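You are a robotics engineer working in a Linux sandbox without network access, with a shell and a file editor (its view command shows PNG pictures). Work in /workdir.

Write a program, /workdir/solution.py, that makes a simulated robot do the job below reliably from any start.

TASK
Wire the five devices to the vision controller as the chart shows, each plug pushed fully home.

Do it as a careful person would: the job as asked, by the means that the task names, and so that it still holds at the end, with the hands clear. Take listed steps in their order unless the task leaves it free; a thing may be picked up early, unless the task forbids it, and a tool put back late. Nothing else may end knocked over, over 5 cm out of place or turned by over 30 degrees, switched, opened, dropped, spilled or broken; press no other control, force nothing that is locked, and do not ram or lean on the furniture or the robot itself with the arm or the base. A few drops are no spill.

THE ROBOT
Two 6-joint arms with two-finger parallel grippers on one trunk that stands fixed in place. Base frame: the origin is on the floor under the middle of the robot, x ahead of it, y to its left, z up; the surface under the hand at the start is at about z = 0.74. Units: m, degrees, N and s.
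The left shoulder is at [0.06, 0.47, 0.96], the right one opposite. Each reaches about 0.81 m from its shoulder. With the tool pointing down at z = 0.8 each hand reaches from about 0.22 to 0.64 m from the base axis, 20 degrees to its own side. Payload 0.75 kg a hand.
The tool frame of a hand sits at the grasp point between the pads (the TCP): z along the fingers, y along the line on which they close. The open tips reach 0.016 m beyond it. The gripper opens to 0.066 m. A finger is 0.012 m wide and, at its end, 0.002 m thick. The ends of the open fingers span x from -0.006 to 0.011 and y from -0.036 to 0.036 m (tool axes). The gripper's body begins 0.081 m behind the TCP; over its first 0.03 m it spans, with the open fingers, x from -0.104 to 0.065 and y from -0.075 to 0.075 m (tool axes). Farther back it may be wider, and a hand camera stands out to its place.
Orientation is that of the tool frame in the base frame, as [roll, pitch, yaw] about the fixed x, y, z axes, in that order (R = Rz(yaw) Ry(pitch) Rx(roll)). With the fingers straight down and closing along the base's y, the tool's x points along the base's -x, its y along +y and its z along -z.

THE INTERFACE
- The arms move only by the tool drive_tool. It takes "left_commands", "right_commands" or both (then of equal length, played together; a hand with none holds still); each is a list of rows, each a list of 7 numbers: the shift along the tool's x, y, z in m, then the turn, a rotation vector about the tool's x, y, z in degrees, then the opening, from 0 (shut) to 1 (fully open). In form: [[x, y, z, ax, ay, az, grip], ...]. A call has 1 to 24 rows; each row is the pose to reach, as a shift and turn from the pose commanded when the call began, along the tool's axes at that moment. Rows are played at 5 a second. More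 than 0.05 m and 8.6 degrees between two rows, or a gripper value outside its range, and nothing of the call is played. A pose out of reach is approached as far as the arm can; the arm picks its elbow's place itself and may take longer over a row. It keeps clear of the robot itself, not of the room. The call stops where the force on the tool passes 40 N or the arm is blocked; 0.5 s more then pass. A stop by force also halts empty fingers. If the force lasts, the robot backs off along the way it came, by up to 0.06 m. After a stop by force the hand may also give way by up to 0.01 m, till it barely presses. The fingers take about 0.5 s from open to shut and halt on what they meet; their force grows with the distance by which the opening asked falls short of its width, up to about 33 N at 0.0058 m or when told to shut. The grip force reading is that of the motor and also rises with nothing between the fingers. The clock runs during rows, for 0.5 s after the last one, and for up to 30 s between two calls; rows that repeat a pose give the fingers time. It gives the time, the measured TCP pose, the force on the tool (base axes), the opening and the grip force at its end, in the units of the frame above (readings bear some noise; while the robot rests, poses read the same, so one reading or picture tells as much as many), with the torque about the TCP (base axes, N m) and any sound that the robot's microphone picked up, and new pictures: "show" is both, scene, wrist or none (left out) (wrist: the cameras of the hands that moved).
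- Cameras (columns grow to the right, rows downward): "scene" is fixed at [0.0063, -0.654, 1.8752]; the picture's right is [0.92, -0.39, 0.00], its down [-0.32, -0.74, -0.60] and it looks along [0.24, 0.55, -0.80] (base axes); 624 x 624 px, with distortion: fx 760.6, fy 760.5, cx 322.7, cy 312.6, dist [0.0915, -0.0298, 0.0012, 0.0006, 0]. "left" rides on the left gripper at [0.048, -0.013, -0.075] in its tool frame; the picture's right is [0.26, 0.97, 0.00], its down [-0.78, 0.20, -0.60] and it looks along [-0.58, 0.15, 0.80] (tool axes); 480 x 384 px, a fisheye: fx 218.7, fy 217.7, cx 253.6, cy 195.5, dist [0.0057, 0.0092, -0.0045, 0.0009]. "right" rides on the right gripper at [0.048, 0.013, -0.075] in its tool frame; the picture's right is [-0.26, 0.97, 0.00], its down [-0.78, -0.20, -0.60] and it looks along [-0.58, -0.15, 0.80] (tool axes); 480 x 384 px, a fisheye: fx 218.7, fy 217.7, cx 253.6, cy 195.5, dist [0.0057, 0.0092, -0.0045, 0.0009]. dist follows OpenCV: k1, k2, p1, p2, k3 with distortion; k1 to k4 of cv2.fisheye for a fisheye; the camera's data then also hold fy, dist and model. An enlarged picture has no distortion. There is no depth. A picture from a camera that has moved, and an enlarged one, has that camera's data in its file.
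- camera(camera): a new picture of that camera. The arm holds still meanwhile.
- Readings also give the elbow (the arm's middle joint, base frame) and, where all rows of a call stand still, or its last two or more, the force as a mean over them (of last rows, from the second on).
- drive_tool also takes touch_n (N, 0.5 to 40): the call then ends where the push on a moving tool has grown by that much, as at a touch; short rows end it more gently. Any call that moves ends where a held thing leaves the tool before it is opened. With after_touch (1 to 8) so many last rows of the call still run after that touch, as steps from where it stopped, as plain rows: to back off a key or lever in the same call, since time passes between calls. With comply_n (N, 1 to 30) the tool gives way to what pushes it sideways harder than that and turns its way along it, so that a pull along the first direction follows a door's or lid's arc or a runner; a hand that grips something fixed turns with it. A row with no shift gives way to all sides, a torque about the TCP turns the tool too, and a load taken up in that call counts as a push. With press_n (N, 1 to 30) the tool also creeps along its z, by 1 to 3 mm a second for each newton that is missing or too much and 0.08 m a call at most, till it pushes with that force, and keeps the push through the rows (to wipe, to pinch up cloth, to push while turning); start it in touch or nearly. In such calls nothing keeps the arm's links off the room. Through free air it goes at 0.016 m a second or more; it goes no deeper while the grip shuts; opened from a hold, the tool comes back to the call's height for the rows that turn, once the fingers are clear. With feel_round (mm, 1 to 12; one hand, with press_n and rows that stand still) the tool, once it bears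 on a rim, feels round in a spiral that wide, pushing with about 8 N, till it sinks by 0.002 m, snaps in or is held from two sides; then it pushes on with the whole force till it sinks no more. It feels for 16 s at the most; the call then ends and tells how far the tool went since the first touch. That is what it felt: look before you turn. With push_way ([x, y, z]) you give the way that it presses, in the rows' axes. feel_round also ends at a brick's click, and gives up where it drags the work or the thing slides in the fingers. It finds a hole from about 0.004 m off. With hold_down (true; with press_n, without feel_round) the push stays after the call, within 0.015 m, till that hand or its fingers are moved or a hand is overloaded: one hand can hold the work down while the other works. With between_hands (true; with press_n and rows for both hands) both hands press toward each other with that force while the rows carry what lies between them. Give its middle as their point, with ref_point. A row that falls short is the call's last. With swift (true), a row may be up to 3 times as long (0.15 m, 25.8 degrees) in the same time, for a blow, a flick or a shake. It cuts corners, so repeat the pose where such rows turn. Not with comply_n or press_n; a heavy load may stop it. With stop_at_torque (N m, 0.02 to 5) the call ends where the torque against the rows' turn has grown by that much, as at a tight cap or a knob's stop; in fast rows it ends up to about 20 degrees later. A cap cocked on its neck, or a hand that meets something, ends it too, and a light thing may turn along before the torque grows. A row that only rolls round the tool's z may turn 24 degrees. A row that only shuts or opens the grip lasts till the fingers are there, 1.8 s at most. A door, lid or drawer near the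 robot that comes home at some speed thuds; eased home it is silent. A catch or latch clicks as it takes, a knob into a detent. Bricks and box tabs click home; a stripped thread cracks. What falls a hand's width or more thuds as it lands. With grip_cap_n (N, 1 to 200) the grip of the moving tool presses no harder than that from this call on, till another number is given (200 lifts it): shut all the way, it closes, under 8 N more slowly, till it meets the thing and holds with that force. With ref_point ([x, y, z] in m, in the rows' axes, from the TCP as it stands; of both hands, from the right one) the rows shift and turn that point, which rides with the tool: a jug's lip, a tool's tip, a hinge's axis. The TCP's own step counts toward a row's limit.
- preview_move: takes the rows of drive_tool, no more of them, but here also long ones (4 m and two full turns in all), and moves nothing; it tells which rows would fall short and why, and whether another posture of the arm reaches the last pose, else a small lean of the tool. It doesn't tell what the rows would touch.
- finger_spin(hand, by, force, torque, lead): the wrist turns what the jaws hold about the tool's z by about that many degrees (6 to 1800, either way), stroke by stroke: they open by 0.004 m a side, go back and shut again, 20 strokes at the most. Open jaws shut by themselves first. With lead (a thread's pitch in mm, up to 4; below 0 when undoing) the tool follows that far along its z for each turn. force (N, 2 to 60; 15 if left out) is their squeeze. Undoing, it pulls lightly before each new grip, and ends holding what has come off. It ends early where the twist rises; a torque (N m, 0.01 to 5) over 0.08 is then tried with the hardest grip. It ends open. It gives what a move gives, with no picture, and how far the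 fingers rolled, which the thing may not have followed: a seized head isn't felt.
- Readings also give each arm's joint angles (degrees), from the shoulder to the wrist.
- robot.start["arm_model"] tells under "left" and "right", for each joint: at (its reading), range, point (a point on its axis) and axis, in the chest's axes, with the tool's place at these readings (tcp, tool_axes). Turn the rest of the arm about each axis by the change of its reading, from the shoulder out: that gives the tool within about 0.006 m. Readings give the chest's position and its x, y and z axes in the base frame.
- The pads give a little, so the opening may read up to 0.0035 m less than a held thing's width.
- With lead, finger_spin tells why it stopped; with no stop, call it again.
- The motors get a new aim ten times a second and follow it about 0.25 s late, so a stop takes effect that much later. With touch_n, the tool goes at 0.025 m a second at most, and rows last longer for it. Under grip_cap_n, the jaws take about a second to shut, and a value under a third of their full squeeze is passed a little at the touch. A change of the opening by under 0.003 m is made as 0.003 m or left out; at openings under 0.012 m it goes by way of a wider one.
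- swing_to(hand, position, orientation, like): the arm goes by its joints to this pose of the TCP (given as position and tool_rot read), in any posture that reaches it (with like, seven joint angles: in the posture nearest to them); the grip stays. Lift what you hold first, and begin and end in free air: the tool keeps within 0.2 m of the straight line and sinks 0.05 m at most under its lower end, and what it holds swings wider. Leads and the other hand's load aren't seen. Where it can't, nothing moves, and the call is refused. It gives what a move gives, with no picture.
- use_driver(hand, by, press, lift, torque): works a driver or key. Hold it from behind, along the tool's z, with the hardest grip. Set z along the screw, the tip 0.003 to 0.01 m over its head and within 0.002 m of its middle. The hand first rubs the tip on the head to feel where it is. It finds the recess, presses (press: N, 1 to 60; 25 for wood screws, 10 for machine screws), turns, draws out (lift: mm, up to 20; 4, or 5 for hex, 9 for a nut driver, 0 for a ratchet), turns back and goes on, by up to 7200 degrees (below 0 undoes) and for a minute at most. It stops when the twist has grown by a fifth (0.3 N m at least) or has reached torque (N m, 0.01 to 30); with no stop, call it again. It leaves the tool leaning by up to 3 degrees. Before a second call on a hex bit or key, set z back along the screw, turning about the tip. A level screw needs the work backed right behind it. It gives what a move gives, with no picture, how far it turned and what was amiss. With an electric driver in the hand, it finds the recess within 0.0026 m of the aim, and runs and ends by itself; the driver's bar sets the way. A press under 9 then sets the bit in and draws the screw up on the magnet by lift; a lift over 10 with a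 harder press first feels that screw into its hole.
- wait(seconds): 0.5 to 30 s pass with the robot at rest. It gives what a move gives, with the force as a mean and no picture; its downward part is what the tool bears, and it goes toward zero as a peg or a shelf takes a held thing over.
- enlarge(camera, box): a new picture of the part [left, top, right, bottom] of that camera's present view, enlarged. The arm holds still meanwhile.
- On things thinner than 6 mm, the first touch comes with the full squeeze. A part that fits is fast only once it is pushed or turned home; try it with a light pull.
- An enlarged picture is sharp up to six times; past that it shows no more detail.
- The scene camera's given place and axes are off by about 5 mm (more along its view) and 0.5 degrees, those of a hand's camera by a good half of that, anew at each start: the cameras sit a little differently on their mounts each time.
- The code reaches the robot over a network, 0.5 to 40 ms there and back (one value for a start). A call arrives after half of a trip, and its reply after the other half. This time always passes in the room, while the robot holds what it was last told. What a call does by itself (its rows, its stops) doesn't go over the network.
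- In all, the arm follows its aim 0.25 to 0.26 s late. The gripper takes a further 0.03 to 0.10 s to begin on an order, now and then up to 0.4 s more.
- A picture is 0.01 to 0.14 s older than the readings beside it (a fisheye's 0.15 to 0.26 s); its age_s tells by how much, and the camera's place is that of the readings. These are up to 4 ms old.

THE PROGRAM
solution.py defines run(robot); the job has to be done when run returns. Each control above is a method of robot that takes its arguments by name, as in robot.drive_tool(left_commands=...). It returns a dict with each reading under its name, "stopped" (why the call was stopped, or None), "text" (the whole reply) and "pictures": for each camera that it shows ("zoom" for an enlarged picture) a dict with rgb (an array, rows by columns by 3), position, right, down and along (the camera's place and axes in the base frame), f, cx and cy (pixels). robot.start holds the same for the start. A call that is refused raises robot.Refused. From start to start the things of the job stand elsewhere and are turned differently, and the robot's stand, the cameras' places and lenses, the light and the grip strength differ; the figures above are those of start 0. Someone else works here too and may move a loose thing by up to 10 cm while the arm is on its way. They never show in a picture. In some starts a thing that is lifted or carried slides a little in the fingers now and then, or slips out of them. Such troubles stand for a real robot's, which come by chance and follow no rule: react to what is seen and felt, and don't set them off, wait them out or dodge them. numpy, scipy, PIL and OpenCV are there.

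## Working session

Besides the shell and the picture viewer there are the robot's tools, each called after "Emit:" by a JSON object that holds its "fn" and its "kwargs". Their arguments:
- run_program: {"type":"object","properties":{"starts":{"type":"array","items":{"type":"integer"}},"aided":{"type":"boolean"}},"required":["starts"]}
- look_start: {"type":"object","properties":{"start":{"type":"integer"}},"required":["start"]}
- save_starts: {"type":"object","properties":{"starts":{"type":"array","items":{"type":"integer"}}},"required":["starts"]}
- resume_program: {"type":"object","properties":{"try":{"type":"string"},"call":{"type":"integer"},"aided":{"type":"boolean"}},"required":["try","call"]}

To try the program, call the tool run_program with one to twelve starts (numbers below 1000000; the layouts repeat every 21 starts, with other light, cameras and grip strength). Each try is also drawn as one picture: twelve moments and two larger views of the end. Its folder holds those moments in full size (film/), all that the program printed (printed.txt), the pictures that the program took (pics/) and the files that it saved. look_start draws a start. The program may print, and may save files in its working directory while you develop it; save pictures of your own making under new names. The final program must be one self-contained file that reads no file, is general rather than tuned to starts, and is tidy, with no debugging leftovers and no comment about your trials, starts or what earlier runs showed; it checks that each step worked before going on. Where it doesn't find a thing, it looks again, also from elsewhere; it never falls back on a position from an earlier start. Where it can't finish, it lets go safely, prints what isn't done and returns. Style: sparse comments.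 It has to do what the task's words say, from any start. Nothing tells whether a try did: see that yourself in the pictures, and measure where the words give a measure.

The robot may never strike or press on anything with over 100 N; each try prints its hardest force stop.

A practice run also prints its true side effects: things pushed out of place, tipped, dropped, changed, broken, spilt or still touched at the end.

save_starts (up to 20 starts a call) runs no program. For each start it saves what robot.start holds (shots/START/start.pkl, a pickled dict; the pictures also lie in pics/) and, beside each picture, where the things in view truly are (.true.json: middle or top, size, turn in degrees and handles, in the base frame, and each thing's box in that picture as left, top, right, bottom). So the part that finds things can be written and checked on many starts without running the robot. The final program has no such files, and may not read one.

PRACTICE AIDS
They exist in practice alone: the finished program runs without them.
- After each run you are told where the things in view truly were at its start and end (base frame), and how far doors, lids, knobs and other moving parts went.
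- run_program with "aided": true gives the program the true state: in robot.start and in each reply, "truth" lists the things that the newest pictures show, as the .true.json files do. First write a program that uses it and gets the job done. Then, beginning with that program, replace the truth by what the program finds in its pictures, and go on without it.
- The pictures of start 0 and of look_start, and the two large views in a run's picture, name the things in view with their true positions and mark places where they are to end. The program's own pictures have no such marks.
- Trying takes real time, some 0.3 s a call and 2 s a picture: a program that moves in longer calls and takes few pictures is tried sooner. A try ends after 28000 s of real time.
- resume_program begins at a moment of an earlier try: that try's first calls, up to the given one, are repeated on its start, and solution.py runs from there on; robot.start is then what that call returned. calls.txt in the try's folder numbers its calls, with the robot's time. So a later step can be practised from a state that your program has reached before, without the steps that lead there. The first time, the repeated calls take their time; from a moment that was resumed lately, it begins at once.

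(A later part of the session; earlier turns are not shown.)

```bash
cd /workdir && cat src/80_job.py
```

```text
# ---------------------------------------------------------------- plugging in

# newtons, and degrees by which the plug is rocked
PUSHES = ((6, 0), (10, 0), (13, 0), (16, 0), (19, 0), (22, 0), (22, 1.5), (22, -1.5), (25, 0), (25, 2), (25, -2), (28, 0))


class Plugging(Handover):

    def align(self, arm, kind, held, y, belief):
        """Looks between the fingers: corrects the arm's pose by the lettering and the plug's by its outline."""
        pic = arm.look((place(self.rig, [0, y, 0.016]) + place(arm.pose @ held, kind.middle)) / 2, 140)
        guess = inv(self.rig) @ arm.camera
        if belief is None:
            prior = spread(0.003, 0.5 * DEG)
        else:
            step = inv(guess) @ belief[0]
            drift = 0.2 * MM + 0.015 * np.linalg.norm(step[:3, 3])
            prior = np.linalg.inv(adjoint(step) @ np.linalg.inv(belief[1]) @ adjoint(step).T + np.linalg.inv(spread(drift, 0.1 * DEG)))
        camera, info, good = fit_face([pic], guess, prior, (0.006, 0.002, 0.0012))
        before = arm.pose @ held @ shift(kind.tip)  #D
        arm.fix = self.rig @ camera @ inv(arm.mount) @ inv(arm.model(arm.q))
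        log('face', len(good), (arm.pose @ held @ shift(kind.tip) - before)[:3, 3] * 1000)  #D
        return self.refit(arm, pic, kind, held), (camera, prior + info)

    def refit(self, arm, pic, kind, held):
        """The plug's pose in the fingers, or None where they have lost it."""
        if arm.width < kind.height - 0.004:
            return None
        fits = [fit_plug(arm, pic, kind, arm.pose @ held, spread((0.002, 0.0005, 0.0015), np.array([2, 4, 1]) * DEG), (12, 8, 5, 3, 3))]
        for angles in ((-10, 10), (-25, 25, -40, 40)):
            if max(share for _, share in fits) < 0.7:
                fits += [fit_plug(arm, pic, kind, arm.pose @ frame(None, PAD) @ turn(1, a * DEG) @ frame(None, -PAD) @ held @ shift(x),
                                  spread((0.004, 0.0007, 0.003), np.array([3, 10, 2]) * DEG), (24, 16, 8, 5, 3, 3))
                         for x in (-0.003, 0.003) for a in angles]
        P, share = max(fits, key=lambda f: f[1])
        show_plug(arm, pic, kind, P)  #D
        log('held', share, inv(held) @ inv(arm.pose) @ P)  #D
        return inv(arm.pose) @ P if share > 0.4 else held

    def at(self, kind, held, y, roll, depth, up=0.0):
        """The tool's pose with the held plug's tip that deep in the socket at y."""
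        return self.socket(y) @ shift(depth - kind.tip, 0, up) @ turn(0, roll) @ inv(held)

    def tip(self, arm, kind, held, y):
        """Where the held plug's tip is in the frame of the socket at y."""
        return place(inv(self.socket(y)) @ arm.pose @ held, [kind.tip, 0, 0])

    def push(self, arm, T, nose, newtons, way=None):
        """Heads for T, ready to bear that force on the nose along the sockets' axis; the waist gives 6.3 N m at most."""
        q = arm.posture(T)
        if q is None:
            return False
        along, across = self.rig[:3, 0] @ jacobian(arm.hand, q, nose), self.rig[:3, 1] @ jacobian(arm.hand, q, nose)
        sideways = (np.clip(newtons * along[0], -6.3, 6.3) - newtons * along[0]) / across[0]
        return arm.follow([q], step=0.012, torque=newtons * along + sideways * across, way=way, learn=0)

    def press_home(self, arm, kind, held, y, roll, way=None, most=28):
        """Pushes a plug that has entered its socket harder and harder until it snaps in."""
        heard, nose = len(self.heard), place(held, [kind.tip / 2, 0, 0])
        for newtons, rock in PUSHES:
            depth = min(self.tip(arm, kind, held, y)[0] + 0.004, kind.tip + MM)
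            T = self.socket(y) @ turn(2, rock * DEG) @ inv(self.socket(y)) @ self.at(kind, held, y, roll, depth)
            moved = self.push(arm, T, nose, newtons, way)
            log('push', newtons, lie(inv(self.socket(y)) @ arm.pose @ held @ shift(kind.tip)), arm.force)  #D
            astray = np.linalg.norm(self.tip(arm, kind, held, y)[1:]) > 0.004
            if not moved or astray or 'snap' in self.heard[heard:] or newtons >= most or np.linalg.norm(arm.force) > 37:
                break
        self.push(arm, arm.pose, nose, 5)
        log('relax', self.tip(arm, kind, held, y) * 1000, arm.force)  #D
        return 'snap' in self.heard[heard:]

    def insert(self, arm, kind, held, y, roll):
        """Plugs the held plug into the socket at y; returns whether to leave it there, and the grip on it."""
        def at(depth, up=0.0):
            return self.at(kind, held, y, roll, depth, up)

        def tip():
            return self.tip(arm, kind, held, y)

        def state(tag): log(tag, lie(inv(self.socket(y)) @ arm.pose @ held @ shift(kind.tip)), 'F', arm.force, 'w', arm.width * 1000)  #D
        self.travel(arm, at(-0.035, 0.02), step=0.025)
        held, belief = self.align(arm, kind, held, y, None)
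        for attempt in range(4):
            if held is None or not self.reaches(arm, at(kind.tip), kind.width, 0):
                break
            arm.anchor()
            arm.move(at(-0.014, 0.001), step=0.012)
            state('near')  #D
            held, belief = self.align(arm, kind, held, y, belief)
            if held is None:
                break
            way = arm.run_up(at(-0.013), at(-0.005))
            state('at')  #D
            held, belief = self.align(arm, kind, held, y, belief)
            if held is None:
                break
            for _ in range(4):
                if np.linalg.norm(tip()[1:]) > 0.45 * MM:
                    way = arm.run_up(at(-0.011), at(-0.003))
                    state('at')  #D
            heard = len(self.heard)
            for depth, newtons in ((0.001, 0), (0.003, 2), (0.005, 4)):
                if tip()[0] < 0.0025:
                    self.push(arm, at(depth), place(held, [kind.tip, 0, 0]), newtons, way)
                    state('touch')  #D
            if tip()[0] < 0.002 and np.linalg.norm(tip()[1:]) < 0.003:
                self.call('drive_tool', **{arm.hand + '_commands': [[0] * 7] * 2}, press_n=8, feel_round=3, push_way=held[:3, 0].tolist())
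                state('felt')  #D
                arm.drift()
                arm.command = frame(None, 0.003 * self.rig[:3, 0]) @ arm.command
                arm.anchor()
                state('anchored')  #D
            snapped = 'snap' in self.heard[heard:]
            if snapped or tip()[0] > 0.002 and np.linalg.norm(tip()[1:]) < 0.004:
                snapped |= self.press_home(arm, kind, held, y, roll, way, 6 if snapped else 28)
            if not snapped:
                held, belief = self.align(arm, kind, held, y, belief)
            if snapped or held is None or tip()[0] > 0.005 and np.linalg.norm(tip()[1:]) < 0.003:
                if not snapped: log('entered')  #D
                return True, held
            state('missed')  #D
            arm.move(frame(None, -self.rig[:3, 0] * (max(0, tip()[0]) + 0.004)) @ arm.pose, at(-0.02, 0.002), step=0.008, learn=0)
        return False, held

    def gap(self, arm, kind, y):
        """How far a picture shows the plug standing out of the socket at y; None where it shows no plug there."""
        arm.fix = np.eye(4)
        pic = arm.look(place(self.rig, [-0.01, y, 0.003]), 170)
        camera, _, good = fit_face([pic], inv(self.rig) @ arm.camera, spread(0.004, 0.7 * DEG), (0.009, 0.003, 0.0012))
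        arm.fix = self.rig @ camera @ inv(arm.mount) @ inv(arm.model(arm.q))
        fits = []
        for out, yaw in ((0, 0), (0, 8), (0, -8), (kind.tip / 2, 0), (kind.tip / 2, 8), (kind.tip / 2, -8)):
            if not fits or max(share for _, share in fits) < 0.8:
                fits.append(fit_plug(arm, pic, kind, self.socket(y) @ turn(2, yaw * DEG) @ shift(-out),
                                     spread((0.004, 0.0007, 0.0007), np.array([3, 4, 5]) * DEG)))
        P, share = max(fits, key=lambda f: f[1])
        show_plug(arm, pic, kind, P)  #D
        log('gap', len(good), share, lie(inv(self.socket(y)) @ P))  #D
        return -(inv(self.socket(y)) @ P)[0, 3] if share > 0.45 and len(good) > 2 else None

    def grips(self, kind, y):
        """The ways to serve the socket at y, best first: (cost, arm, pitch, roll about the plug)."""
        grips = []
        for arm in self.arms.values():
            lever = abs(self.socket(y)[1, 3] - shoulder(arm.hand)[1])
            for pitch in np.arange(15, 41, 5) * DEG:
                for roll in np.array([0, -15, -30] if kind.round else [0]) * DEG * SIDE[arm.hand]:
                    poses = [self.socket(y) @ shift(x, 0, z) @ turn(0, roll) @ grasp(kind, pitch) for x, z in ((0.003, 0), (-0.05, 0.02))]
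                    if all(self.reaches(arm, T, kind.width + SPARE) for T in poses):
                        cost = sum(strain(arm.posture(T)) for T in poses) + abs(pitch / DEG - 28) / 15 + abs(roll) * 2 + 5 * lever
                        grips.append((cost, arm, pitch, roll))
        return sorted(grips, key=lambda g: g[0])

    def confirm(self, arm, kind, y, pitch, roll, slack):
        """From just above a plug in its socket: sees that it is home, and pushes it home if it isn't."""
        G, gap = turn(0, roll) @ grasp(kind, pitch), None
        for attempt in range(4):
            gap = self.gap(arm, kind, y)
            if attempt == 3 or gap is not None and gap < slack + 0.25 * MM * attempt:
                break
            if gap is None:
                arm.move(self.socket(y) @ shift(-0.02 - 0.008 * attempt, 0.004 * (-1) ** attempt, 0.045) @ G, opening=0.045)
                continue
            P = self.socket(y) @ shift(-gap)
            arm.move(shift(z=0.018) @ P @ G, step=0.015, opening=kind.width + SPARE)
            arm.move(P @ G, step=0.008)
            held = squared(inv(arm.pose) @ P)
            arm.grip(0, rows=3)
            self.press_home(arm, kind, held, y, roll, most=13 + 3 * attempt if gap < 0.002 else 28)
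            self.let_go(arm, kind)
        return gap is not None and gap < 0.002

    def revisit(self, kind, y):
        """Goes to see whether a plug is home in the socket at y."""
        self.seated.pop(y, None)
        _, arm, pitch, roll = self.grips(kind, y)[0]
        arm.fix = np.eye(4)
        self.travel(arm, self.socket(y) @ shift(-0.01, 0, 0.04) @ turn(0, roll) @ grasp(kind, pitch), kind.width + SPARE)
        if self.confirm(arm, kind, y, pitch, roll, 0.6 * MM):
            self.seated[y] = kind


# ---------------------------------------------------------------- the job

ORDER = ('white', 'red', 'blue', 'yellow', 'green')


class Errand:
    """A loose end, the socket that it is for, the ways to serve that socket and the cost of doing it first."""

    def __init__(self, job, end, other):
        self.end, self.other, self.cost = end, other, 0.0
        sockets = job.free_sockets(end.kind)
        self.y = min(sockets, key=abs)
        if other:
            # The left end goes to the left socket, or the lead would twist; the near socket comes first, to drag it least.
            self.y = max(sockets) if end.offside(other, end.plug[:3, 3]) > 0 else min(sockets)
            self.cost = 4 * (not other.seen) + min(5, 25 * max(0, np.linalg.norm((job.socket(self.y) - other.plug)[:2, 3]) - 0.3))
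            self.cost += 14 * end.endangers(other, job.socket(self.y)[:3, 3])
        self.grips = job.grips(end.kind, self.y)
        self.handles = sorted(job.handles(end), key=lambda h: h[0])


class Job(Plugging):

    def free_sockets(self, kind):
        return [y for y in (DEVICES[kind.device], PORTS[kind.device]) if y not in self.seated]

    def direct(self, errand):
        """The grasps that serve both to pick a plug up and to plug it in: (cost, action, its arguments)."""
        for cost, handle in errand.handles:
            if handle.body and handle.clear and 0.015 < handle.back < 0.022 and not handle.covered():
                cost += errand.cost + 3 * (handle.lift > 0) - errand.grips[0][0]
                leans = [a for a in handle.leans() if abs(a - handle.roll) < (25 * DEG if handle.shape.round else ROLLED)]
                option = self.easiest(handle, [(cost + c + 6 * abs(a - handle.roll) + 2 * abs(handle.roll), arm, pitch, a, roll)
                                               for c, arm, pitch, roll in errand.grips[:10] for a in leans])
                if option:
                    yield option[0], self.plug_in, errand, handle, *option[1:]

    def passed(self, errand):
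        """The grasps with which one hand takes a rolled plug by its front to pass it to the other."""
        for cost, handle in errand.handles:
            if handle.back == FRONT and handle.clear and abs(handle.roll) > ROLLED:
                cost += errand.cost - errand.grips[0][0]
                grips = {g[1].hand: g for g in errand.grips[::-1]}.values()
                option = self.easiest(handle, [(cost + c + 2 * abs(np.cos(a - handle.roll)) + 3 * abs(a) + 5 * abs(p + 30 * DEG),
                                                self.partner(taker), p, a, pitch) for c, taker, pitch, _ in grips
                                               for p in np.array([-30, -20, -10]) * DEG for a in handle.leans()])
                if option:
                    yield option[0], self.pass_on, errand, handle, *option[1:]

    def indirect(self, errand, limit):
        """The grasps with which to move an end to a better place, as far as they cost less than the limit."""
        tried = 0
        for cost, handle in errand.handles:
            cost += errand.cost + 2.5 + 0.3 * self.steps[handle.end.kind.colour]
            if tried >= 6 or cost + 1 > limit:
                break
            liked = 25 * DEG if handle.body and not handle.lift else 10 * DEG
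            pitches = np.array([30, 20, 10, 0, -10, -20][:3 if handle.shape is BOOT else 4 if handle.lift else 6]) * DEG
            for arm in self.arms.values():
                option = self.easiest(handle, [(cost + 2 * abs(p - liked * (abs(a) < 15 * DEG)) + 4 * abs(a), arm, p, a)
                                               for p in pitches for a in handle.leans()])
                if option and option[0] < limit:
                    tried += 1
                    total, _, pitch, lean = option
                    if handle.end.hangs:
                        goal = self.hoisting(arm, handle)
                        action, price = self.hoist, 2 * (9 - len(goal)) + sum(strain(arm.posture(T)) for T in goal) / 3
                    else:
                        held = inv(handle.tool(pitch, lean * (not handle.body)))
                        price, T = self.resting_place(arm, handle, held, errand.grips, errand.other)
                        action, goal = self.relocate, [] if T is None else T @ held
                    log('option', arm.hand, errand.y, total, price, handle.back, handle.along)  #D
                    if len(goal) and total + price < limit:
                        limit = total + price
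                        yield limit, action, errand, handle, arm, pitch, lean, goal

    def put_back(self, errand, handle, arm, held, roll=0.0):
        arm.fix = np.eye(4)
        T = self.resting_place(arm, handle, held, errand.grips, errand.other)[1]
        self.lay(arm, handle.shape, shift(z=0.004 * (roll != 0)) @ (handle.at @ inv(held) if T is None else T))

    def lift(self, arm, handle):
        """Raises what the hand holds, first drawing it out from under whatever lies across it."""
        if handle.covered() and not handle.tows():
            out = frame(None, -0.04 * handle.forward() * handle.at[:3, 0] + [0, 0, 0.01]) @ arm.pose
            if self.reaches(arm, out, handle.shape.width):
                arm.move(above(arm.pose, 0.008), out, step=0.012, hold=0, learn=0)
        arm.move(above(arm.pose, 0.035), step=0.012, hold=0, learn=0)

    def deliver(self, errand, handle, arm, held, pitch, roll):
        kind, y = handle.shape, errand.y
        entered, held = self.insert(arm, kind, held, y, roll)
        if held is not None and not entered:
            self.put_back(errand, handle, arm, held)
            return False
        self.let_go(arm, kind)
        if entered and self.confirm(arm, kind, y, pitch, roll, 1.3 * MM):
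            self.seated[y], self.steps[kind.colour] = kind, 0
        return y in self.seated

    def plug_in(self, errand, handle, arm, pitch, lean, roll):
        log('PLUG', handle.shape.colour, arm.hand, errand.y, lie(handle.at)[[0, 1, 5]], (handle.back, handle.lift), np.array([pitch, lean, roll]) / DEG)  #D
        taken = self.pick(arm, handle, pitch, lean)
        if taken is None:
            return False
        _, held, rolled = taken
        if rolled:
            self.let_go(arm, handle.shape)
            return False
        arm.move(above(arm.pose, 0.035), step=0.012, hold=0, learn=0)
        return self.deliver(errand, handle, arm, held, pitch, roll)

    def pass_on(self, errand, handle, giver, pitch, lean, taker_pitch):
        log('PASS', handle.shape.colour, giver.hand, errand.y, lie(handle.at)[[0, 1, 5]], (handle.back, handle.lift), np.array([pitch, lean, handle.roll, taker_pitch]) / DEG)  #D
        taken, taker = self.pick(giver, handle, pitch, lean), self.partner(giver)
        if taken is None:
            return False
        seen, held, rolled = taken
        self.lift(giver, seen)
        passed = self.hand_over(giver, held @ turn(0, rolled), taker, handle.shape, taker_pitch)
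        if passed is None:
            self.put_back(errand, handle, giver, held, rolled)
            return False
        return self.deliver(errand, handle, taker, passed, taker_pitch, 0.0)

    def relocate(self, errand, handle, arm, pitch, lean, F):
        log('MOVE', handle.end.kind.colour, arm.hand, errand.y, lie(handle.at)[[0, 1, 5]], ('tow' if handle.tows() else 'cord') + ' %.3f' % handle.along if handle.shape is CORD else (round(handle.back, 3), handle.lift), np.array([pitch, lean]) / DEG, 'to', lie(F)[[0, 1, 5]])  #D
        taken = self.pick(arm, handle, pitch, lean)
        if taken is None:
            return False
        seen, held, rolled = taken
        self.lift(arm, handle if handle.shape is CORD else seen)
        T = shift(z=0.004 * (rolled != 0)) @ F @ (inv(held) if handle.body else handle.tool(pitch, lean))
        if self.reaches(arm, shift(z=0.005) @ T, handle.shape.width + SPARE, 0):
            self.lay(arm, handle.shape, T)
        else:
            self.put_back(errand, handle, arm, held, rolled)
        return True

    def hoist(self, errand, handle, arm, pitch, lean, poses):
        log('MOVE', handle.end.kind.colour, arm.hand, errand.y, lie(handle.at)[[0, 1, 5]], 'hoist %.3f' % handle.along, np.array([pitch, lean]) / DEG, len(poses), 'to', lie(poses[-1])[[0, 1, 2]])  #D
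        if self.pick(arm, handle, pitch, lean) is None:
            return False
        arm.move(above(arm.pose, 0.03), step=0.012, hold=0, learn=0)
        arm.move(*poses, step=0.02, learn=0)
        log('lay', lie(arm.pose), arm.width * 1000)  #D
        self.let_go(arm, CORD)
        return True

    def step(self, kind):
        """One move toward this lead's plugs being home."""
        ends = self.loose_ends(kind)
        for y in self.free_sockets(kind):
            if any(end.shows_at(self.socket(y)) for end in ends):
                log('in socket', y)  #D
                self.revisit(kind, y)
                if y in self.seated:
                    return
        errands = [Errand(self, end, next((e for e in ends if e is not end), None)) for end in ends]
        errands = sorted((errand for errand in errands if errand.grips), key=lambda e: e.cost)
        plans = [plan for errand in errands for plan in (*self.direct(errand), *self.passed(errand))]
        for errand in errands:
            plans += self.indirect(errand, min([plan[0] for plan in plans] + [100]))
        log('errands', *[(e.y, round(float(e.cost), 1)) for e in errands], *['%.1f' % p[0] + p[1].__name__[0] for p in plans])  #D
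        if not plans: log('NO PLAN')  #D
        if plans:
            _, action, errand, handle, *how = min(plans, key=lambda plan: plan[0])
            known, blind = len(self.close_ups), handle.near is handle.end
            # A first close look that only changes the plan isn't a failure.
            if not action(errand, handle, *how) and not (blind and len(self.close_ups) > known):
                self.failed.append((handle.style, handle.point))

    def stand_down(self):
        """Lays down whatever a hand still holds and raises both hands."""
        for arm in self.arms.values():
            if arm.opening == 0 and arm.width > 0.002:
                x, _, z = place(arm.pose, PAD)
                back = shift(min(0, self.rig[0, 3] - 0.1 - x)) @ arm.pose
                arm.move(back, shift(z=TABLE + 0.01 - z) @ back, step=0.012, learn=0)
                arm.grip(arm.width + SPARE, rows=2)
            self.park(arm)

    def check_all(self):
        self.heard = ''
        for y, kind in sorted(self.seated.items()):
            self.revisit(kind, y)

    def work(self):
        checked = False
        for _ in range(150):
            pending = [KINDS[c] for c in ORDER if self.free_sockets(KINDS[c]) and self.steps[c] < 24]
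            if 'pop' in self.heard or not pending and not checked:
                self.check_all()
                checked = True
            elif pending:
                kind, checked = min(pending, key=lambda k: self.steps[k.colour] // 12), False
                checkpoint(self, kind.colour)  #D
                self.steps[kind.colour] += 1
                try:
                    self.step(kind)
                except self.robot.Refused as refusal:
                    print('Refused:', refusal)
                    self.stand_down()
            else:
                break

    def undone(self):
        return [f'{kind.colour} lead to the {name} {kind.device} socket' for kind in KINDS.values()
                for name, sockets in (("device's", DEVICES), ("controller's", PORTS)) if sockets[kind.device] not in self.seated]


def run(robot):
    job = Job(robot)
    try:
        if job.set_up():
            job.work()
    finally:
        job.stand_down()
        print('Not done: ' + '; '.join(job.undone()) if job.undone() else 'All ten plugs are home.')
        log('SEATED', len(job.seated), job.steps)  #D
        checkpoint(job, 'end')  #D
        show_table(job, job.overlook(0.17), [])  #D
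```

```bash
cd /workdir && cat src/70_plugging.py
```

```text
# ---------------------------------------------------------------- finding, picking and laying plugs

HOVER = 0.05
SPARE = 0.009
LIFT = 0.004
FRONT = 0.003
ROLLED = 15 * DEG


def stature(shape, roll):
    return shape.height * abs(np.cos(roll)) + shape.width * abs(np.sin(roll))


def grasp(shape, pitch, lean=0.0, back=0.016, roll=0.0):
    """The tool's pose in the level frame of a plug or a cord that lies on the table."""
    T = shift(-back) @ tool_axes(pitch, 0, lean) @ frame(None, -PAD)
    lowest = place(T, np.concatenate(fingers(shape.width + SPARE)))[:, 2].min()
    return shift(z=max(0, 0.5 * MM - stature(shape, roll) / 2 - lowest)) @ T


def above(T, height):
    """The tool raised in the plane of its pads."""
    y = T[:3, 1]
    return frame(None, height * unit([0, 0, 1] - y[2] * y)) @ T


def strain(q):
    return 10.0 if ease(q) <= 0 else 2 * np.exp(-ease(q) / (8 * DEG))


def squared(held):
    """The pose that the closing pads give a plug: midway between them and square to them."""
    x, y = unit(held[:3, 0] * [1, 0, 1]), [0, 1, 0]
    return frame(np.c_[x, y, np.cross(x, y)], held[:3, 3] * [1, 0, 1])


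def roll_in_hand(kind, held, width):
    """The roll of a plug between the pads, from its pose before they closed and from their width."""
    roll = -wrap(2 * np.arctan2(held[1, 2], held[1, 1])) / 2
    if kind.round or abs(roll) < 30 * DEG and -0.003 < width - kind.width < 0.001:
        return 0.0
    if width < kind.height + 0.5 * MM:
        return np.pi / 2
    return np.copysign(max(abs(roll), 20 * DEG), roll)


def about(kind, R):
    return frame(None, kind.middle) @ R @ frame(None, -kind.middle)


def flat(P, kind):
    return level(P @ frame(None, kind.middle)) @ frame(None, -kind.middle)


def fit_plug(arm, pic, kind, P, prior, reaches=(16, 8, 5, 3, 3), covers=()):
    """A plug's pose from its outline, and the share of the outline that was seen."""
    T, _, share = fit_outline(pic, inv(arm.camera) @ P, prior, plug_outline(pic, kind, [*arm.finger_covers(pic), *covers]),
                              lambda v: likeness(v, kind.colour, arm.wood), reaches)
    return arm.camera @ T, share


def fit_lying(arm, pic, kind, P):
    """The same for a plug on the table, which its cord may have rolled or tilted."""
    def fit(roll, tilt, slack):
        guess = shift(z=0.012 * np.sin(tilt) + np.sin(roll) ** 2 * (kind.width - kind.height) / 2) @ P
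        Q, share = fit_plug(arm, pic, kind, guess @ about(kind, turn(1, tilt) @ turn(0, roll)),
                            spread(0.004, np.array([slack, slack, 8]) * DEG), (16, 10, 6, 4, 3, 3))
        return Q, share - 0.02 * (roll != 0) - 0.02 * (tilt != 0)

    fits = [fit(roll * DEG, 0, 7) for roll in ([0] if kind.round else [0, 90])]
    if max(share for _, share in fits) < 0.85:
        rolls = [0] if kind.round else [0, 30, -30, 60, -60, 90]
        fits += [fit(roll * DEG, tilt * DEG, 15) for roll in rolls for tilt in (0, 18)]
    Q, share = max(fits, key=lambda f: f[1])
    show_plug(arm, pic, kind, Q)  #D
    log('lying', [round(float(f[1]), 2) for f in fits[:2]], share, lie(Q))  #D
    return Q, share


class Handle:
    """A place to take a loose end by: its plug or boot, `back` behind the front and `lift` higher than usual, or its cord."""

    def __init__(self, end, at, shape, back=0.0, lift=0.0, along=0.0):
        self.end, self.at, self.shape, self.back, self.lift, self.along = end, at, shape, back, lift, along
        self.point, self.style, self.body = place(at, [-back, 0, 0]), (shape, lift), shape is end.kind
        self.near = end if shape is CORD else end.close_up
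        self.roll = self.near.roll * self.body

    def tool(self, pitch, lean):
        return shift(z=self.lift) @ grasp(self.shape, pitch, lean, self.back, self.roll)

    def pose(self, pitch, lean):
        """The tool's pose in the room, where nothing lies lower than on the table."""
        return shift(z=max(0, TABLE + self.shape.height / 2 - self.at[2, 3])) @ self.at @ self.tool(pitch, lean)

    def leans(self):
        """The sideways leans at which both fingers still get down beside it."""
        depth = self.shape.height - self.lift - (0.0015 if self.shape.round else 0.0055)
        most = np.arcsin(depth / (self.shape.width + SPARE)) if self.body else (45 if self.shape is BOOT else 25) * DEG
        return [a for a in np.arange(-40, 41, 10) * DEG if abs(a) <= most or self.body and abs(np.sin(2 * (a - self.roll))) < 0.35]

    def hindrance(self):
        """The share of the place for the fingers that other leads take up."""
        half, floor = self.shape.width / 2, max(TABLE, self.at[2, 3] - 0.008)
        span = -self.back - 0.008, -self.back + 0.008
        across = self.near.share(self.at, span, half - MM, floor + self.shape.height)
        if self.lift:
            return across
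        strand = any(abs(i * CORD_STEP - self.along) > 0.03 and np.linalg.norm((F[:3, 3] - self.point)[:2]) < half + 0.011
                     for i, F in enumerate(self.near.cord))
        return max(across, 0.15 * strand, self.near.share(self.at, span, half + 0.007, floor + CORD_RADIUS))

    def overhang(self, z):
        """The same for cords that hang at this height, which only a view from high above can tell."""
        at = self.at if self.shape is CORD else self.end.plug
        return self.end.share(at, (-self.back - 0.008, -self.back + 0.008), self.shape.width / 2 + 0.007, z)

    def covered(self):
        """Whether something lies across the plug ahead of the fingers."""
        return self.shape is CORD or self.near.share(self.at, (-self.back, self.end.kind.tip), 0.004, TABLE + self.shape.height) > 0.06

    def tows(self):
        """Whether the plug trails over the table instead of coming up with the hand."""
        return self.along > 0.06 or not self.end.seen

    def forward(self):
        """1 where the handle's x points to the plug, else -1."""
        return np.sign(self.at[:3, 0] @ self.end.cord[int(self.along / CORD_STEP)][:3, 0]) if self.shape is CORD else 1


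class Bench(Cell):
    """The loose ends on the table."""

    def __init__(self, robot):
        super().__init__(robot)
        self.failed, self.phantoms, self.close_ups, self.steps = [], [], [], dict.fromkeys(KINDS, 0)

    def seats(self, kind):
        return [self.socket(y) for y, k in self.seated.items() if k is kind]

    def overlook(self, y, opening=0.0):
        for arm in self.arms.values():
            self.park(arm)
            if opening:
                arm.grip(opening, rows=2)
        return [View(arm, arm.look([0.33, y * SIDE[arm.hand], TABLE], (210, 180)), self.rig) for arm in self.arms.values()]

    def loose_ends(self, kind):
        """Looks over the table for the ends of this lead that aren't plugged in."""
        seats, views, found = self.seats(kind), [], []
        for y, opening in ((0.17, 0), (0.42, 0.066)):
            for view in self.overlook(y, opening):
                views.append(view)
                found += [(score - 0.3 * abs(P[1, 3] - view.eye[1]), P, view) for score, P in view.plugs(kind, seats)
                          if score > 0.5 + 0.15 * sum(apart(P, Q, kind) < 0.012 for Q in self.phantoms)]
            found = distinct(found, kind)[:2 - len(seats)]
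            if sum(f[0] > 0.6 for f in found) == 2 - len(seats):
                break
        ends = [End(kind, sorted(views, key=lambda v: v is not view), P) for _, P, view in found]
        for end, (P, close_up) in product(ends, self.close_ups):
            if close_up.kind is kind and apart(P, end.plug, kind) < 0.008:
                end.close_up = close_up
        if len(ends) + len(seats) < 2:
            ends += self.hidden_end(kind, views, [end.plug for end in ends] + seats)
        show_table(self, views, ends)  #D
        log('ends', kind.colour, *['%.2f' % f[0] for f in found], *[(e.seen, fmt(lie(e.plug)[[0, 1, 5]]), len(e.cord)) for e in ends])  #D
        return ends

    def hidden_end(self, kind, views, plugs):
        """Follows the cord from a known plug, or else from where it shows best, to where it goes out of sight."""
        if plugs:
            boot = place(plugs[0], [-kind.length - 0.006, 0, 0])
            views = sorted(views, key=lambda v: abs(v.eye[1] - boot[1]))
            starts = [(views[0].ground(views[0].pixels(boot), CORD_Z), heading(plugs[0]) + np.pi)]
        else:
            grid = table_grid((0.2, -0.6), (self.rig[0, 3] - 0.02, 0.6), 2 * MM, CORD_Z)
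            seen = cv2.blur(look_up(views, [view.colours[kind.colour] for view in views], grid), (3, 3))
            starts = [(grid[np.unravel_index(seen.argmax(), seen.shape)], a) for a in np.arange(6) * 60 * DEG]
        cord = max((trace(views, kind.colour, *start, kind.reach, 0.05) for start in starts), key=len)
        cord = [F @ turn(2, np.pi) for F in cord[::-1]]
        return [End(kind, views, cord[0], cord)] if len(cord) > 12 else []

    def handles(self, end):
        """The places by which this end can be taken, each with a cost."""
        kind, handles = end.kind, []
        if end.seen:
            at = flat(end.close_up.plug, kind)
            handles += [(cost, Handle(end, at, kind, back, lift)) for cost, back, lift in (
                (0, 0.016, 0), (0.6, 0.021, 0), (1, 0.011, 0), (2, FRONT, 0), (1.5, 0.016, LIFT), (2, 0.023, LIFT), (2, 0.009, LIFT))]
            handles.append((2.5, Handle(end, at, BOOT, kind.length + 0.009)))
        for i in range(3, min(len(end.cord), 70), 2):
            handles += [(3 + 0.12 * i + k / 3, Handle(end, end.cord[i] @ turn(2, k * np.pi), CORD, along=i * CORD_STEP)) for k in (0, 1)]
        costs = []
        for cost, handle in handles:
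            hindrance = self.hindrance(handle)
            misses = [np.linalg.norm(handle.point - point) for style, point in self.failed if style == handle.style]
            handle.clear = hindrance < 0.06 + self.daring(kind)
            cost += 40 * hindrance + 2 * (not handle.clear) + sum(4 * (d < 0.007) + 1.0 * (d < 0.02) for d in misses)
            costs.append((cost, handle))
        return costs

    def hindrance(self, handle):
        """How much is in the fingers' way, counting cords that hang down from their sockets."""
        x, y, _ = place(inv(self.rig), handle.point)
        hanging = 0.045 * ramp(x, -0.19, -0.06) * any(abs(y - seat) < 0.03 - 0.5 * x for seat in self.seated)
        return max([handle.hindrance()] + [handle.overhang(TABLE + z) for z in np.arange(0.012, hanging, 0.008)])

    def daring(self, kind):
        """The longer a lead has resisted, the more may be in the way."""
        return 0.015 * max(0, self.steps[kind.colour] - 5)

    def is_free(self, handle):
        log('hindrance', handle.back, handle.hindrance())  #D
        return handle.hindrance() < 0.08 + self.daring(handle.end.kind)

    def can_pick(self, arm, T, width):
        return all(self.reaches(arm, above(T, z), width + SPARE) for z in (0, HOVER))

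    def easiest(self, handle, choices):
        """Of these choices (cost, arm, pitch, lean, ...), the cheapest with which the handle can be reached."""
        options = []
        for cost, arm, pitch, lean, *rest in choices:
            T = handle.pose(pitch, lean)
            q = arm.posture(T)
            if ease(q) > 0:
                options.append((cost + strain(q), T, arm, pitch, lean, *rest))
        options.sort(key=lambda o: o[0])
        return next(((o[0], *o[2:]) for o in options if self.can_pick(o[2], o[1], handle.shape.width)), None)

    def find_plug(self, arm, view, handle):
        """The handle as it shows from just above, if the plug is still there and clear."""
        kind, P = handle.end.kind, handle.at
        middle = place(P, kind.middle)[:2]
        found = [Q for _, Q in view.plugs(kind, self.seats(kind), middle - 0.035, middle + 0.035)
                 if apart(P, Q, kind) < 0.025 and abs(wrap(heading(Q) - heading(P))) < 35 * DEG]
        P, share = fit_lying(arm, view.pic, kind, (found + [P])[0])
        if share < (0.35 if found else 0.6):
            log('gone')  #D
            self.phantoms.append(handle.end.plug)
            return None
        end = End(kind, [view], P)
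        self.close_ups.append((handle.end.plug, end))
        if abs(np.sin(end.roll - handle.near.roll)) > np.sin(ROLLED):
            log('ROLLED', end.roll / DEG)  #D
            return None
        for back in [handle.back] + [0.016, 0.021] * (handle.body and handle.back > FRONT):
            seen = Handle(end, flat(P, kind), handle.shape, back, handle.lift)
            if self.is_free(seen):
                return seen
        log('blocked')  #D
        show('blocked', view.pic, mask=end.images[0])  #D
        return None

    def find_cord(self, views, handle):
        """The handle as it shows from two places just above, if the cord is still there and clear."""
        kind, across = handle.end.kind, np.arange(-4, 4.1, 0.5) * MM
        profile = np.where(np.abs(across) < CORD_RADIUS, 1 / 9, -0.5 / 8)
        line = np.stack(np.meshgrid(np.arange(-10, 11, 5) * MM, across, 0.0, indexing='ij'), -1).reshape(-1, 3)
        ys, zs = np.meshgrid(np.arange(-20, 20.1, 0.5) * MM, np.arange(-6, 40) * MM)
        spots, best = np.c_[0 * ys.ravel(), ys.ravel(), zs.ravel()], (0.3, None)
        for yaw in np.arange(-40, 41, 5) * DEG:
            X = place(handle.at, spots[:, None] + place(turn(2, yaw), line))
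            score = sum(view.read(view.colours[kind.colour], X).reshape(len(spots), 5, -1).mean(1) @ profile for view in views) / 2
            score -= 10 * np.abs(spots[:, 1]) + 3 * np.abs(spots[:, 2]) + 0.2 * abs(yaw)
            if score.max() > best[0] and score.max() > 0.45:
                best = score.max(), handle.at @ frame(None, spots[score.argmax()]) @ turn(2, yaw)
        F = best[1]
        if F is None:
            log('gone')  #D
            show('nocord', views[0].pic)  #D
            return None
        log('cord', best[0], lie(inv(handle.at) @ F))  #D
        show('cord', views[0].pic, (views[0].back @ F, [CORD.body]))  #D
        piece = [F @ shift(x) for x in np.arange(-3, 4) * CORD_STEP]
        seen = Handle(End(kind, views[:1], F @ shift(0.2), piece), F, CORD, along=0.015)
        if not self.is_free(seen): log('blocked')  #D
        return seen if self.is_free(seen) else None

    def inspect(self, arm, handle, pitch, lean):
        """Goes to just above the handle and finds it again."""
        T, opening = above(handle.pose(pitch, lean), HOVER), handle.shape.width + SPARE
        if not any(self.travel(arm, T, opening, step=0.048) for _ in range(2)):
            return None
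        view = View(arm, arm.look(handle.point, 160), self.rig)
        if handle.shape is not CORD:
            return self.find_plug(arm, view, handle)
        for aside in np.array([0.028, -0.028, 0.018, -0.018]) * -SIDE[arm.hand]:
            if self.reaches(arm, T @ shift(0, aside), opening):
                arm.move(T @ shift(0, aside))
                break
        return self.find_cord([view, View(arm, arm.look(handle.point, 160), self.rig)], handle)

    def pick(self, arm, handle, pitch, lean):
        """Takes hold of the handle; returns it as found, its frame in the tool and the plug's roll in that frame, or None."""
        seen, shape, kind = self.inspect(arm, handle, pitch, lean), handle.shape, handle.end.kind
        if seen is None:
            return None
        F, G = seen.at, seen.tool(pitch, lean)
        if not self.reaches(arm, seen.pose(pitch, lean), shape.width + SPARE, -0.002):
            log('cannot reach')  #D
            return None
        arm.move(above(F @ G, 0.016), step=0.02)
        if shape is CORD:
            P, G = F, shift(z=-2 * MM) @ above(G, -np.clip(F[2, 3] - CORD_Z, 0, 0.006))
        else:
            pic = arm.look(place(F, kind.middle), 120)
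            P, share = fit_lying(arm, pic, kind, F)
            keep('close', arm, pic, kind, P)  #D
            if share < 0.35:
                log('gone')  #D
                return None
            F = flat(P, kind)
        arm.move(F @ G, step=0.008, learn=0)
        self.close_ups = []
        log('down', lie(arm.pose)[:3] - lie(F @ G)[:3], arm.force)  #D
        sink = SPARE / (2 if handle.body else 1) * abs(np.sin(lean))
        if (arm.pose - F @ G)[2, 3] < (0.005 if handle.body else 0.008) and arm.play([shift(z=-sink) @ arm.command] * 3, 0):
            log('grip', arm.width * 1000)  #D
            if not handle.body and 0.0013 < arm.width < shape.width + (0.009 if shape is BOOT else 0.002):
                return seen, inv(arm.pose) @ P, 0.0
            if handle.body and -0.0033 < arm.width - kind.height < (0.002 if kind.round else np.hypot(kind.width, kind.height) - MM - kind.height):
                log('inhand', roll_in_hand(kind, inv(arm.pose) @ P, arm.width) / DEG)  #D
                return seen, squared(inv(arm.pose) @ P), roll_in_hand(kind, inv(arm.pose) @ P, arm.width)
        show('badgrip', arm.look(handle.point, 120))  #D
        self.let_go(arm, shape)
        return None

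    def let_go(self, arm, shape):
        arm.grip(max(arm.width, shape.width) + SPARE, rows=2)
        arm.move(above(arm.pose, 0.03) @ shift(z=-0.015), step=0.015, hold=0, learn=0)

    def spots(self, z):
        return table_grid((0.27, -0.48), (self.rig[0, 3] - 0.09, 0.561), 0.015, z).reshape(-1, 3)

    def carried(self, handle):
        """Where a plug that comes up with the hand would stay put: (cost, its pose, the handle's)."""
        P, anchor = level(handle.end.plug), handle.end.behind(handle.along + 0.16)
        drawn, hold = P[:3, 3] - anchor, inv(P) @ handle.at
        for X in self.spots(P[2, 3]):
            way, far = X - anchor, np.linalg.norm(X - P[:3, 3])
            swing = wrap(np.arctan2(way[1], way[0]) - np.arctan2(drawn[1], drawn[0]))
            cost = 3 * far + 0.7 * abs(swing) + 15 * max(0, np.linalg.norm(drawn) - np.linalg.norm(way))
            for a in np.array([0, -20, 20] if far > 0.03 else []) * DEG:
                Z = frame(None, X) @ turn(2, heading(P) + swing + a)
                yield cost + 0.7 * abs(a), Z, Z @ hold

    def towed(self, handle):
        """The same for a plug that trails behind the hand."""
        end, back = handle.end, turn(2, np.pi * (handle.forward() < 0))
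        trailing = handle.along + (0.036 if end.seen else max(0.08, end.kind.reach - len(end.cord) * CORD_STEP))
        for X in self.spots(CORD_Z):
            way = end.plug[:3, 3] - X
            if np.linalg.norm(way) > handle.along + 0.08:
                F = frame(None, X) @ turn(2, np.arctan2(way[1], way[0]))
                Z = F @ shift(trailing)
                cost = 1 + 2 * np.linalg.norm(X - handle.point) + 12 * max(0, trailing + 0.04 - np.linalg.norm(way))
                yield cost + 15 * min(0.15, max(0, 0.26 - Z[0, 3])), Z, F @ back

    def resting_place(self, arm, handle, held, takers, other):
        """Where to lay a held end so that it lies free, on its side of the other end, for a hand that serves its socket."""
        end, kind = handle.end, handle.end.kind
        seats, side = [S[:3, 3] for S in self.seats(kind)], SIDE[takers[0][1].hand]
        helper = self.partner(takers[0][1]) if abs(end.close_up.roll) > ROLLED and not handle.tows() else None
        tether = (kind.reach - 0.06 if end.seen else len(end.cord) * CORD_STEP - 0.02) - handle.along
        failed = np.array([point for _, point in self.failed] + [np.zeros(3)])
        places = []
        for cost, Z, F in self.towed(handle) if handle.tows() else self.carried(handle):
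            X = Z[:3, 3]
            cost += 20 * abs(X[1]) if helper else (5 if handle.tows() else 20) * max(0, 0.08 - side * X[1])
            cost += 15 * np.clip(0.3 - X[0], 0, 0.04) + 0.5 * min(4, np.sum(np.linalg.norm(failed - X, axis=1) < 0.06))
            if other and other.seen:
                cost += min(4, 60 * max(0, 0.03 - np.sign(end.offside(other, end.plug[:3, 3])) * end.offside(other, X)))
                cost += 10 * max(0, np.linalg.norm(X - other.plug[:3, 3]) - 0.28) + 10 * end.endangers(other, X)
            if all(np.linalg.norm(F[:3, 3] - S) < tether for S in seats):
                places.append((cost, Z, F @ inv(held)))
        best, footprint = (30, None), table_grid((-0.04, -0.02), (0.013, 0.0201), 0.002, 0)
        for cost, Z, T in sorted(places, key=lambda p: p[0]):
            if cost > best[0]:
                break
            cost += strain(arm.posture(T)) / 2
            if end.seen and cost < best[0]:
                cost += 30 * end.clutter(place(shift(z=CORD_Z - Z[2, 3]) @ Z, footprint), 0.03)
            for a in () if handle.tows() else (-15 * DEG, 15 * DEG):
                if cost < best[0]:
                    cost += min(strain(taker.posture(Z @ turn(2, a) @ grasp(kind, pitch))) for _, taker, pitch, _ in takers[:3]) / 3
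                    cost += strain(helper.posture(Z @ turn(2, a) @ grasp(kind, -25 * DEG, 0, FRONT))) / 2 if helper else 0
            if cost < best[0] and self.can_pick(arm, T, handle.shape.width):
                best = cost, T
        return best

    def hoisting(self, arm, handle):
        """Poses that draw a hanging end back onto the table: up in an arc round the seated plug, and down to one side."""
        kind, grip, poses = handle.end.kind, handle.point, []
        pivot = ([place(S, [-0.04, 0, 0]) for S in self.seats(kind)] + [np.array([self.rig[0, 3] - 0.04, grip[1], SOCKET_Z])])[0]
        radius, azimuth = np.linalg.norm((grip - pivot)[:2]) - 0.015, np.arctan2(*(grip - pivot)[1::-1])
        swing = wrap(np.pi + np.sign(DEVICES[kind.device]) * 60 * DEG - azimuth)
        for rise, share in ((15, 0), (35, 0), (55, 0), (72, 0), (88, 0.5), (65, 1), (42, 1), (20, 1), (-5, 1)):
            X = pivot + radius * (turn(2, azimuth + share * swing) @ turn(1, -rise * DEG))[:3, 0]
            bearing = turn(2, np.arctan2(*(X - shoulder(arm.hand))[1::-1]))
            upright = turn(2, heading(handle.at) + share * swing) @ grasp(CORD, 0, 0, 0)
            choices = [(frame(None, X) @ bearing @ turn(1, -tilt) @ inv(bearing) @ upright, tilt) for tilt in np.arange(0, 61, 10) * DEG]
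            choices = [(strain(arm.posture(T)) + tilt, T) for T, tilt in choices if self.reaches(arm, T, CORD.width + SPARE)]
            poses += [min(choices, key=lambda c: c[0])[1]] if choices else []
        return poses

    def lay(self, arm, shape, T):
        """Lays what the hand holds down with the tool at T; a cord is let go clear of the table."""
        T = shift(z=0.006 if shape in (CORD, BOOT) else 0) @ T
        for _ in range(2):
            if arm.width > 0.001 and self.travel(arm, shift(z=0.025) @ T, step=0.025):
                arm.move(shift(z=MM) @ T, step=0.008, learn=0)
                break
        log('lay', lie(T), arm.width * 1000)  #D
        self.let_go(arm, shape)
```

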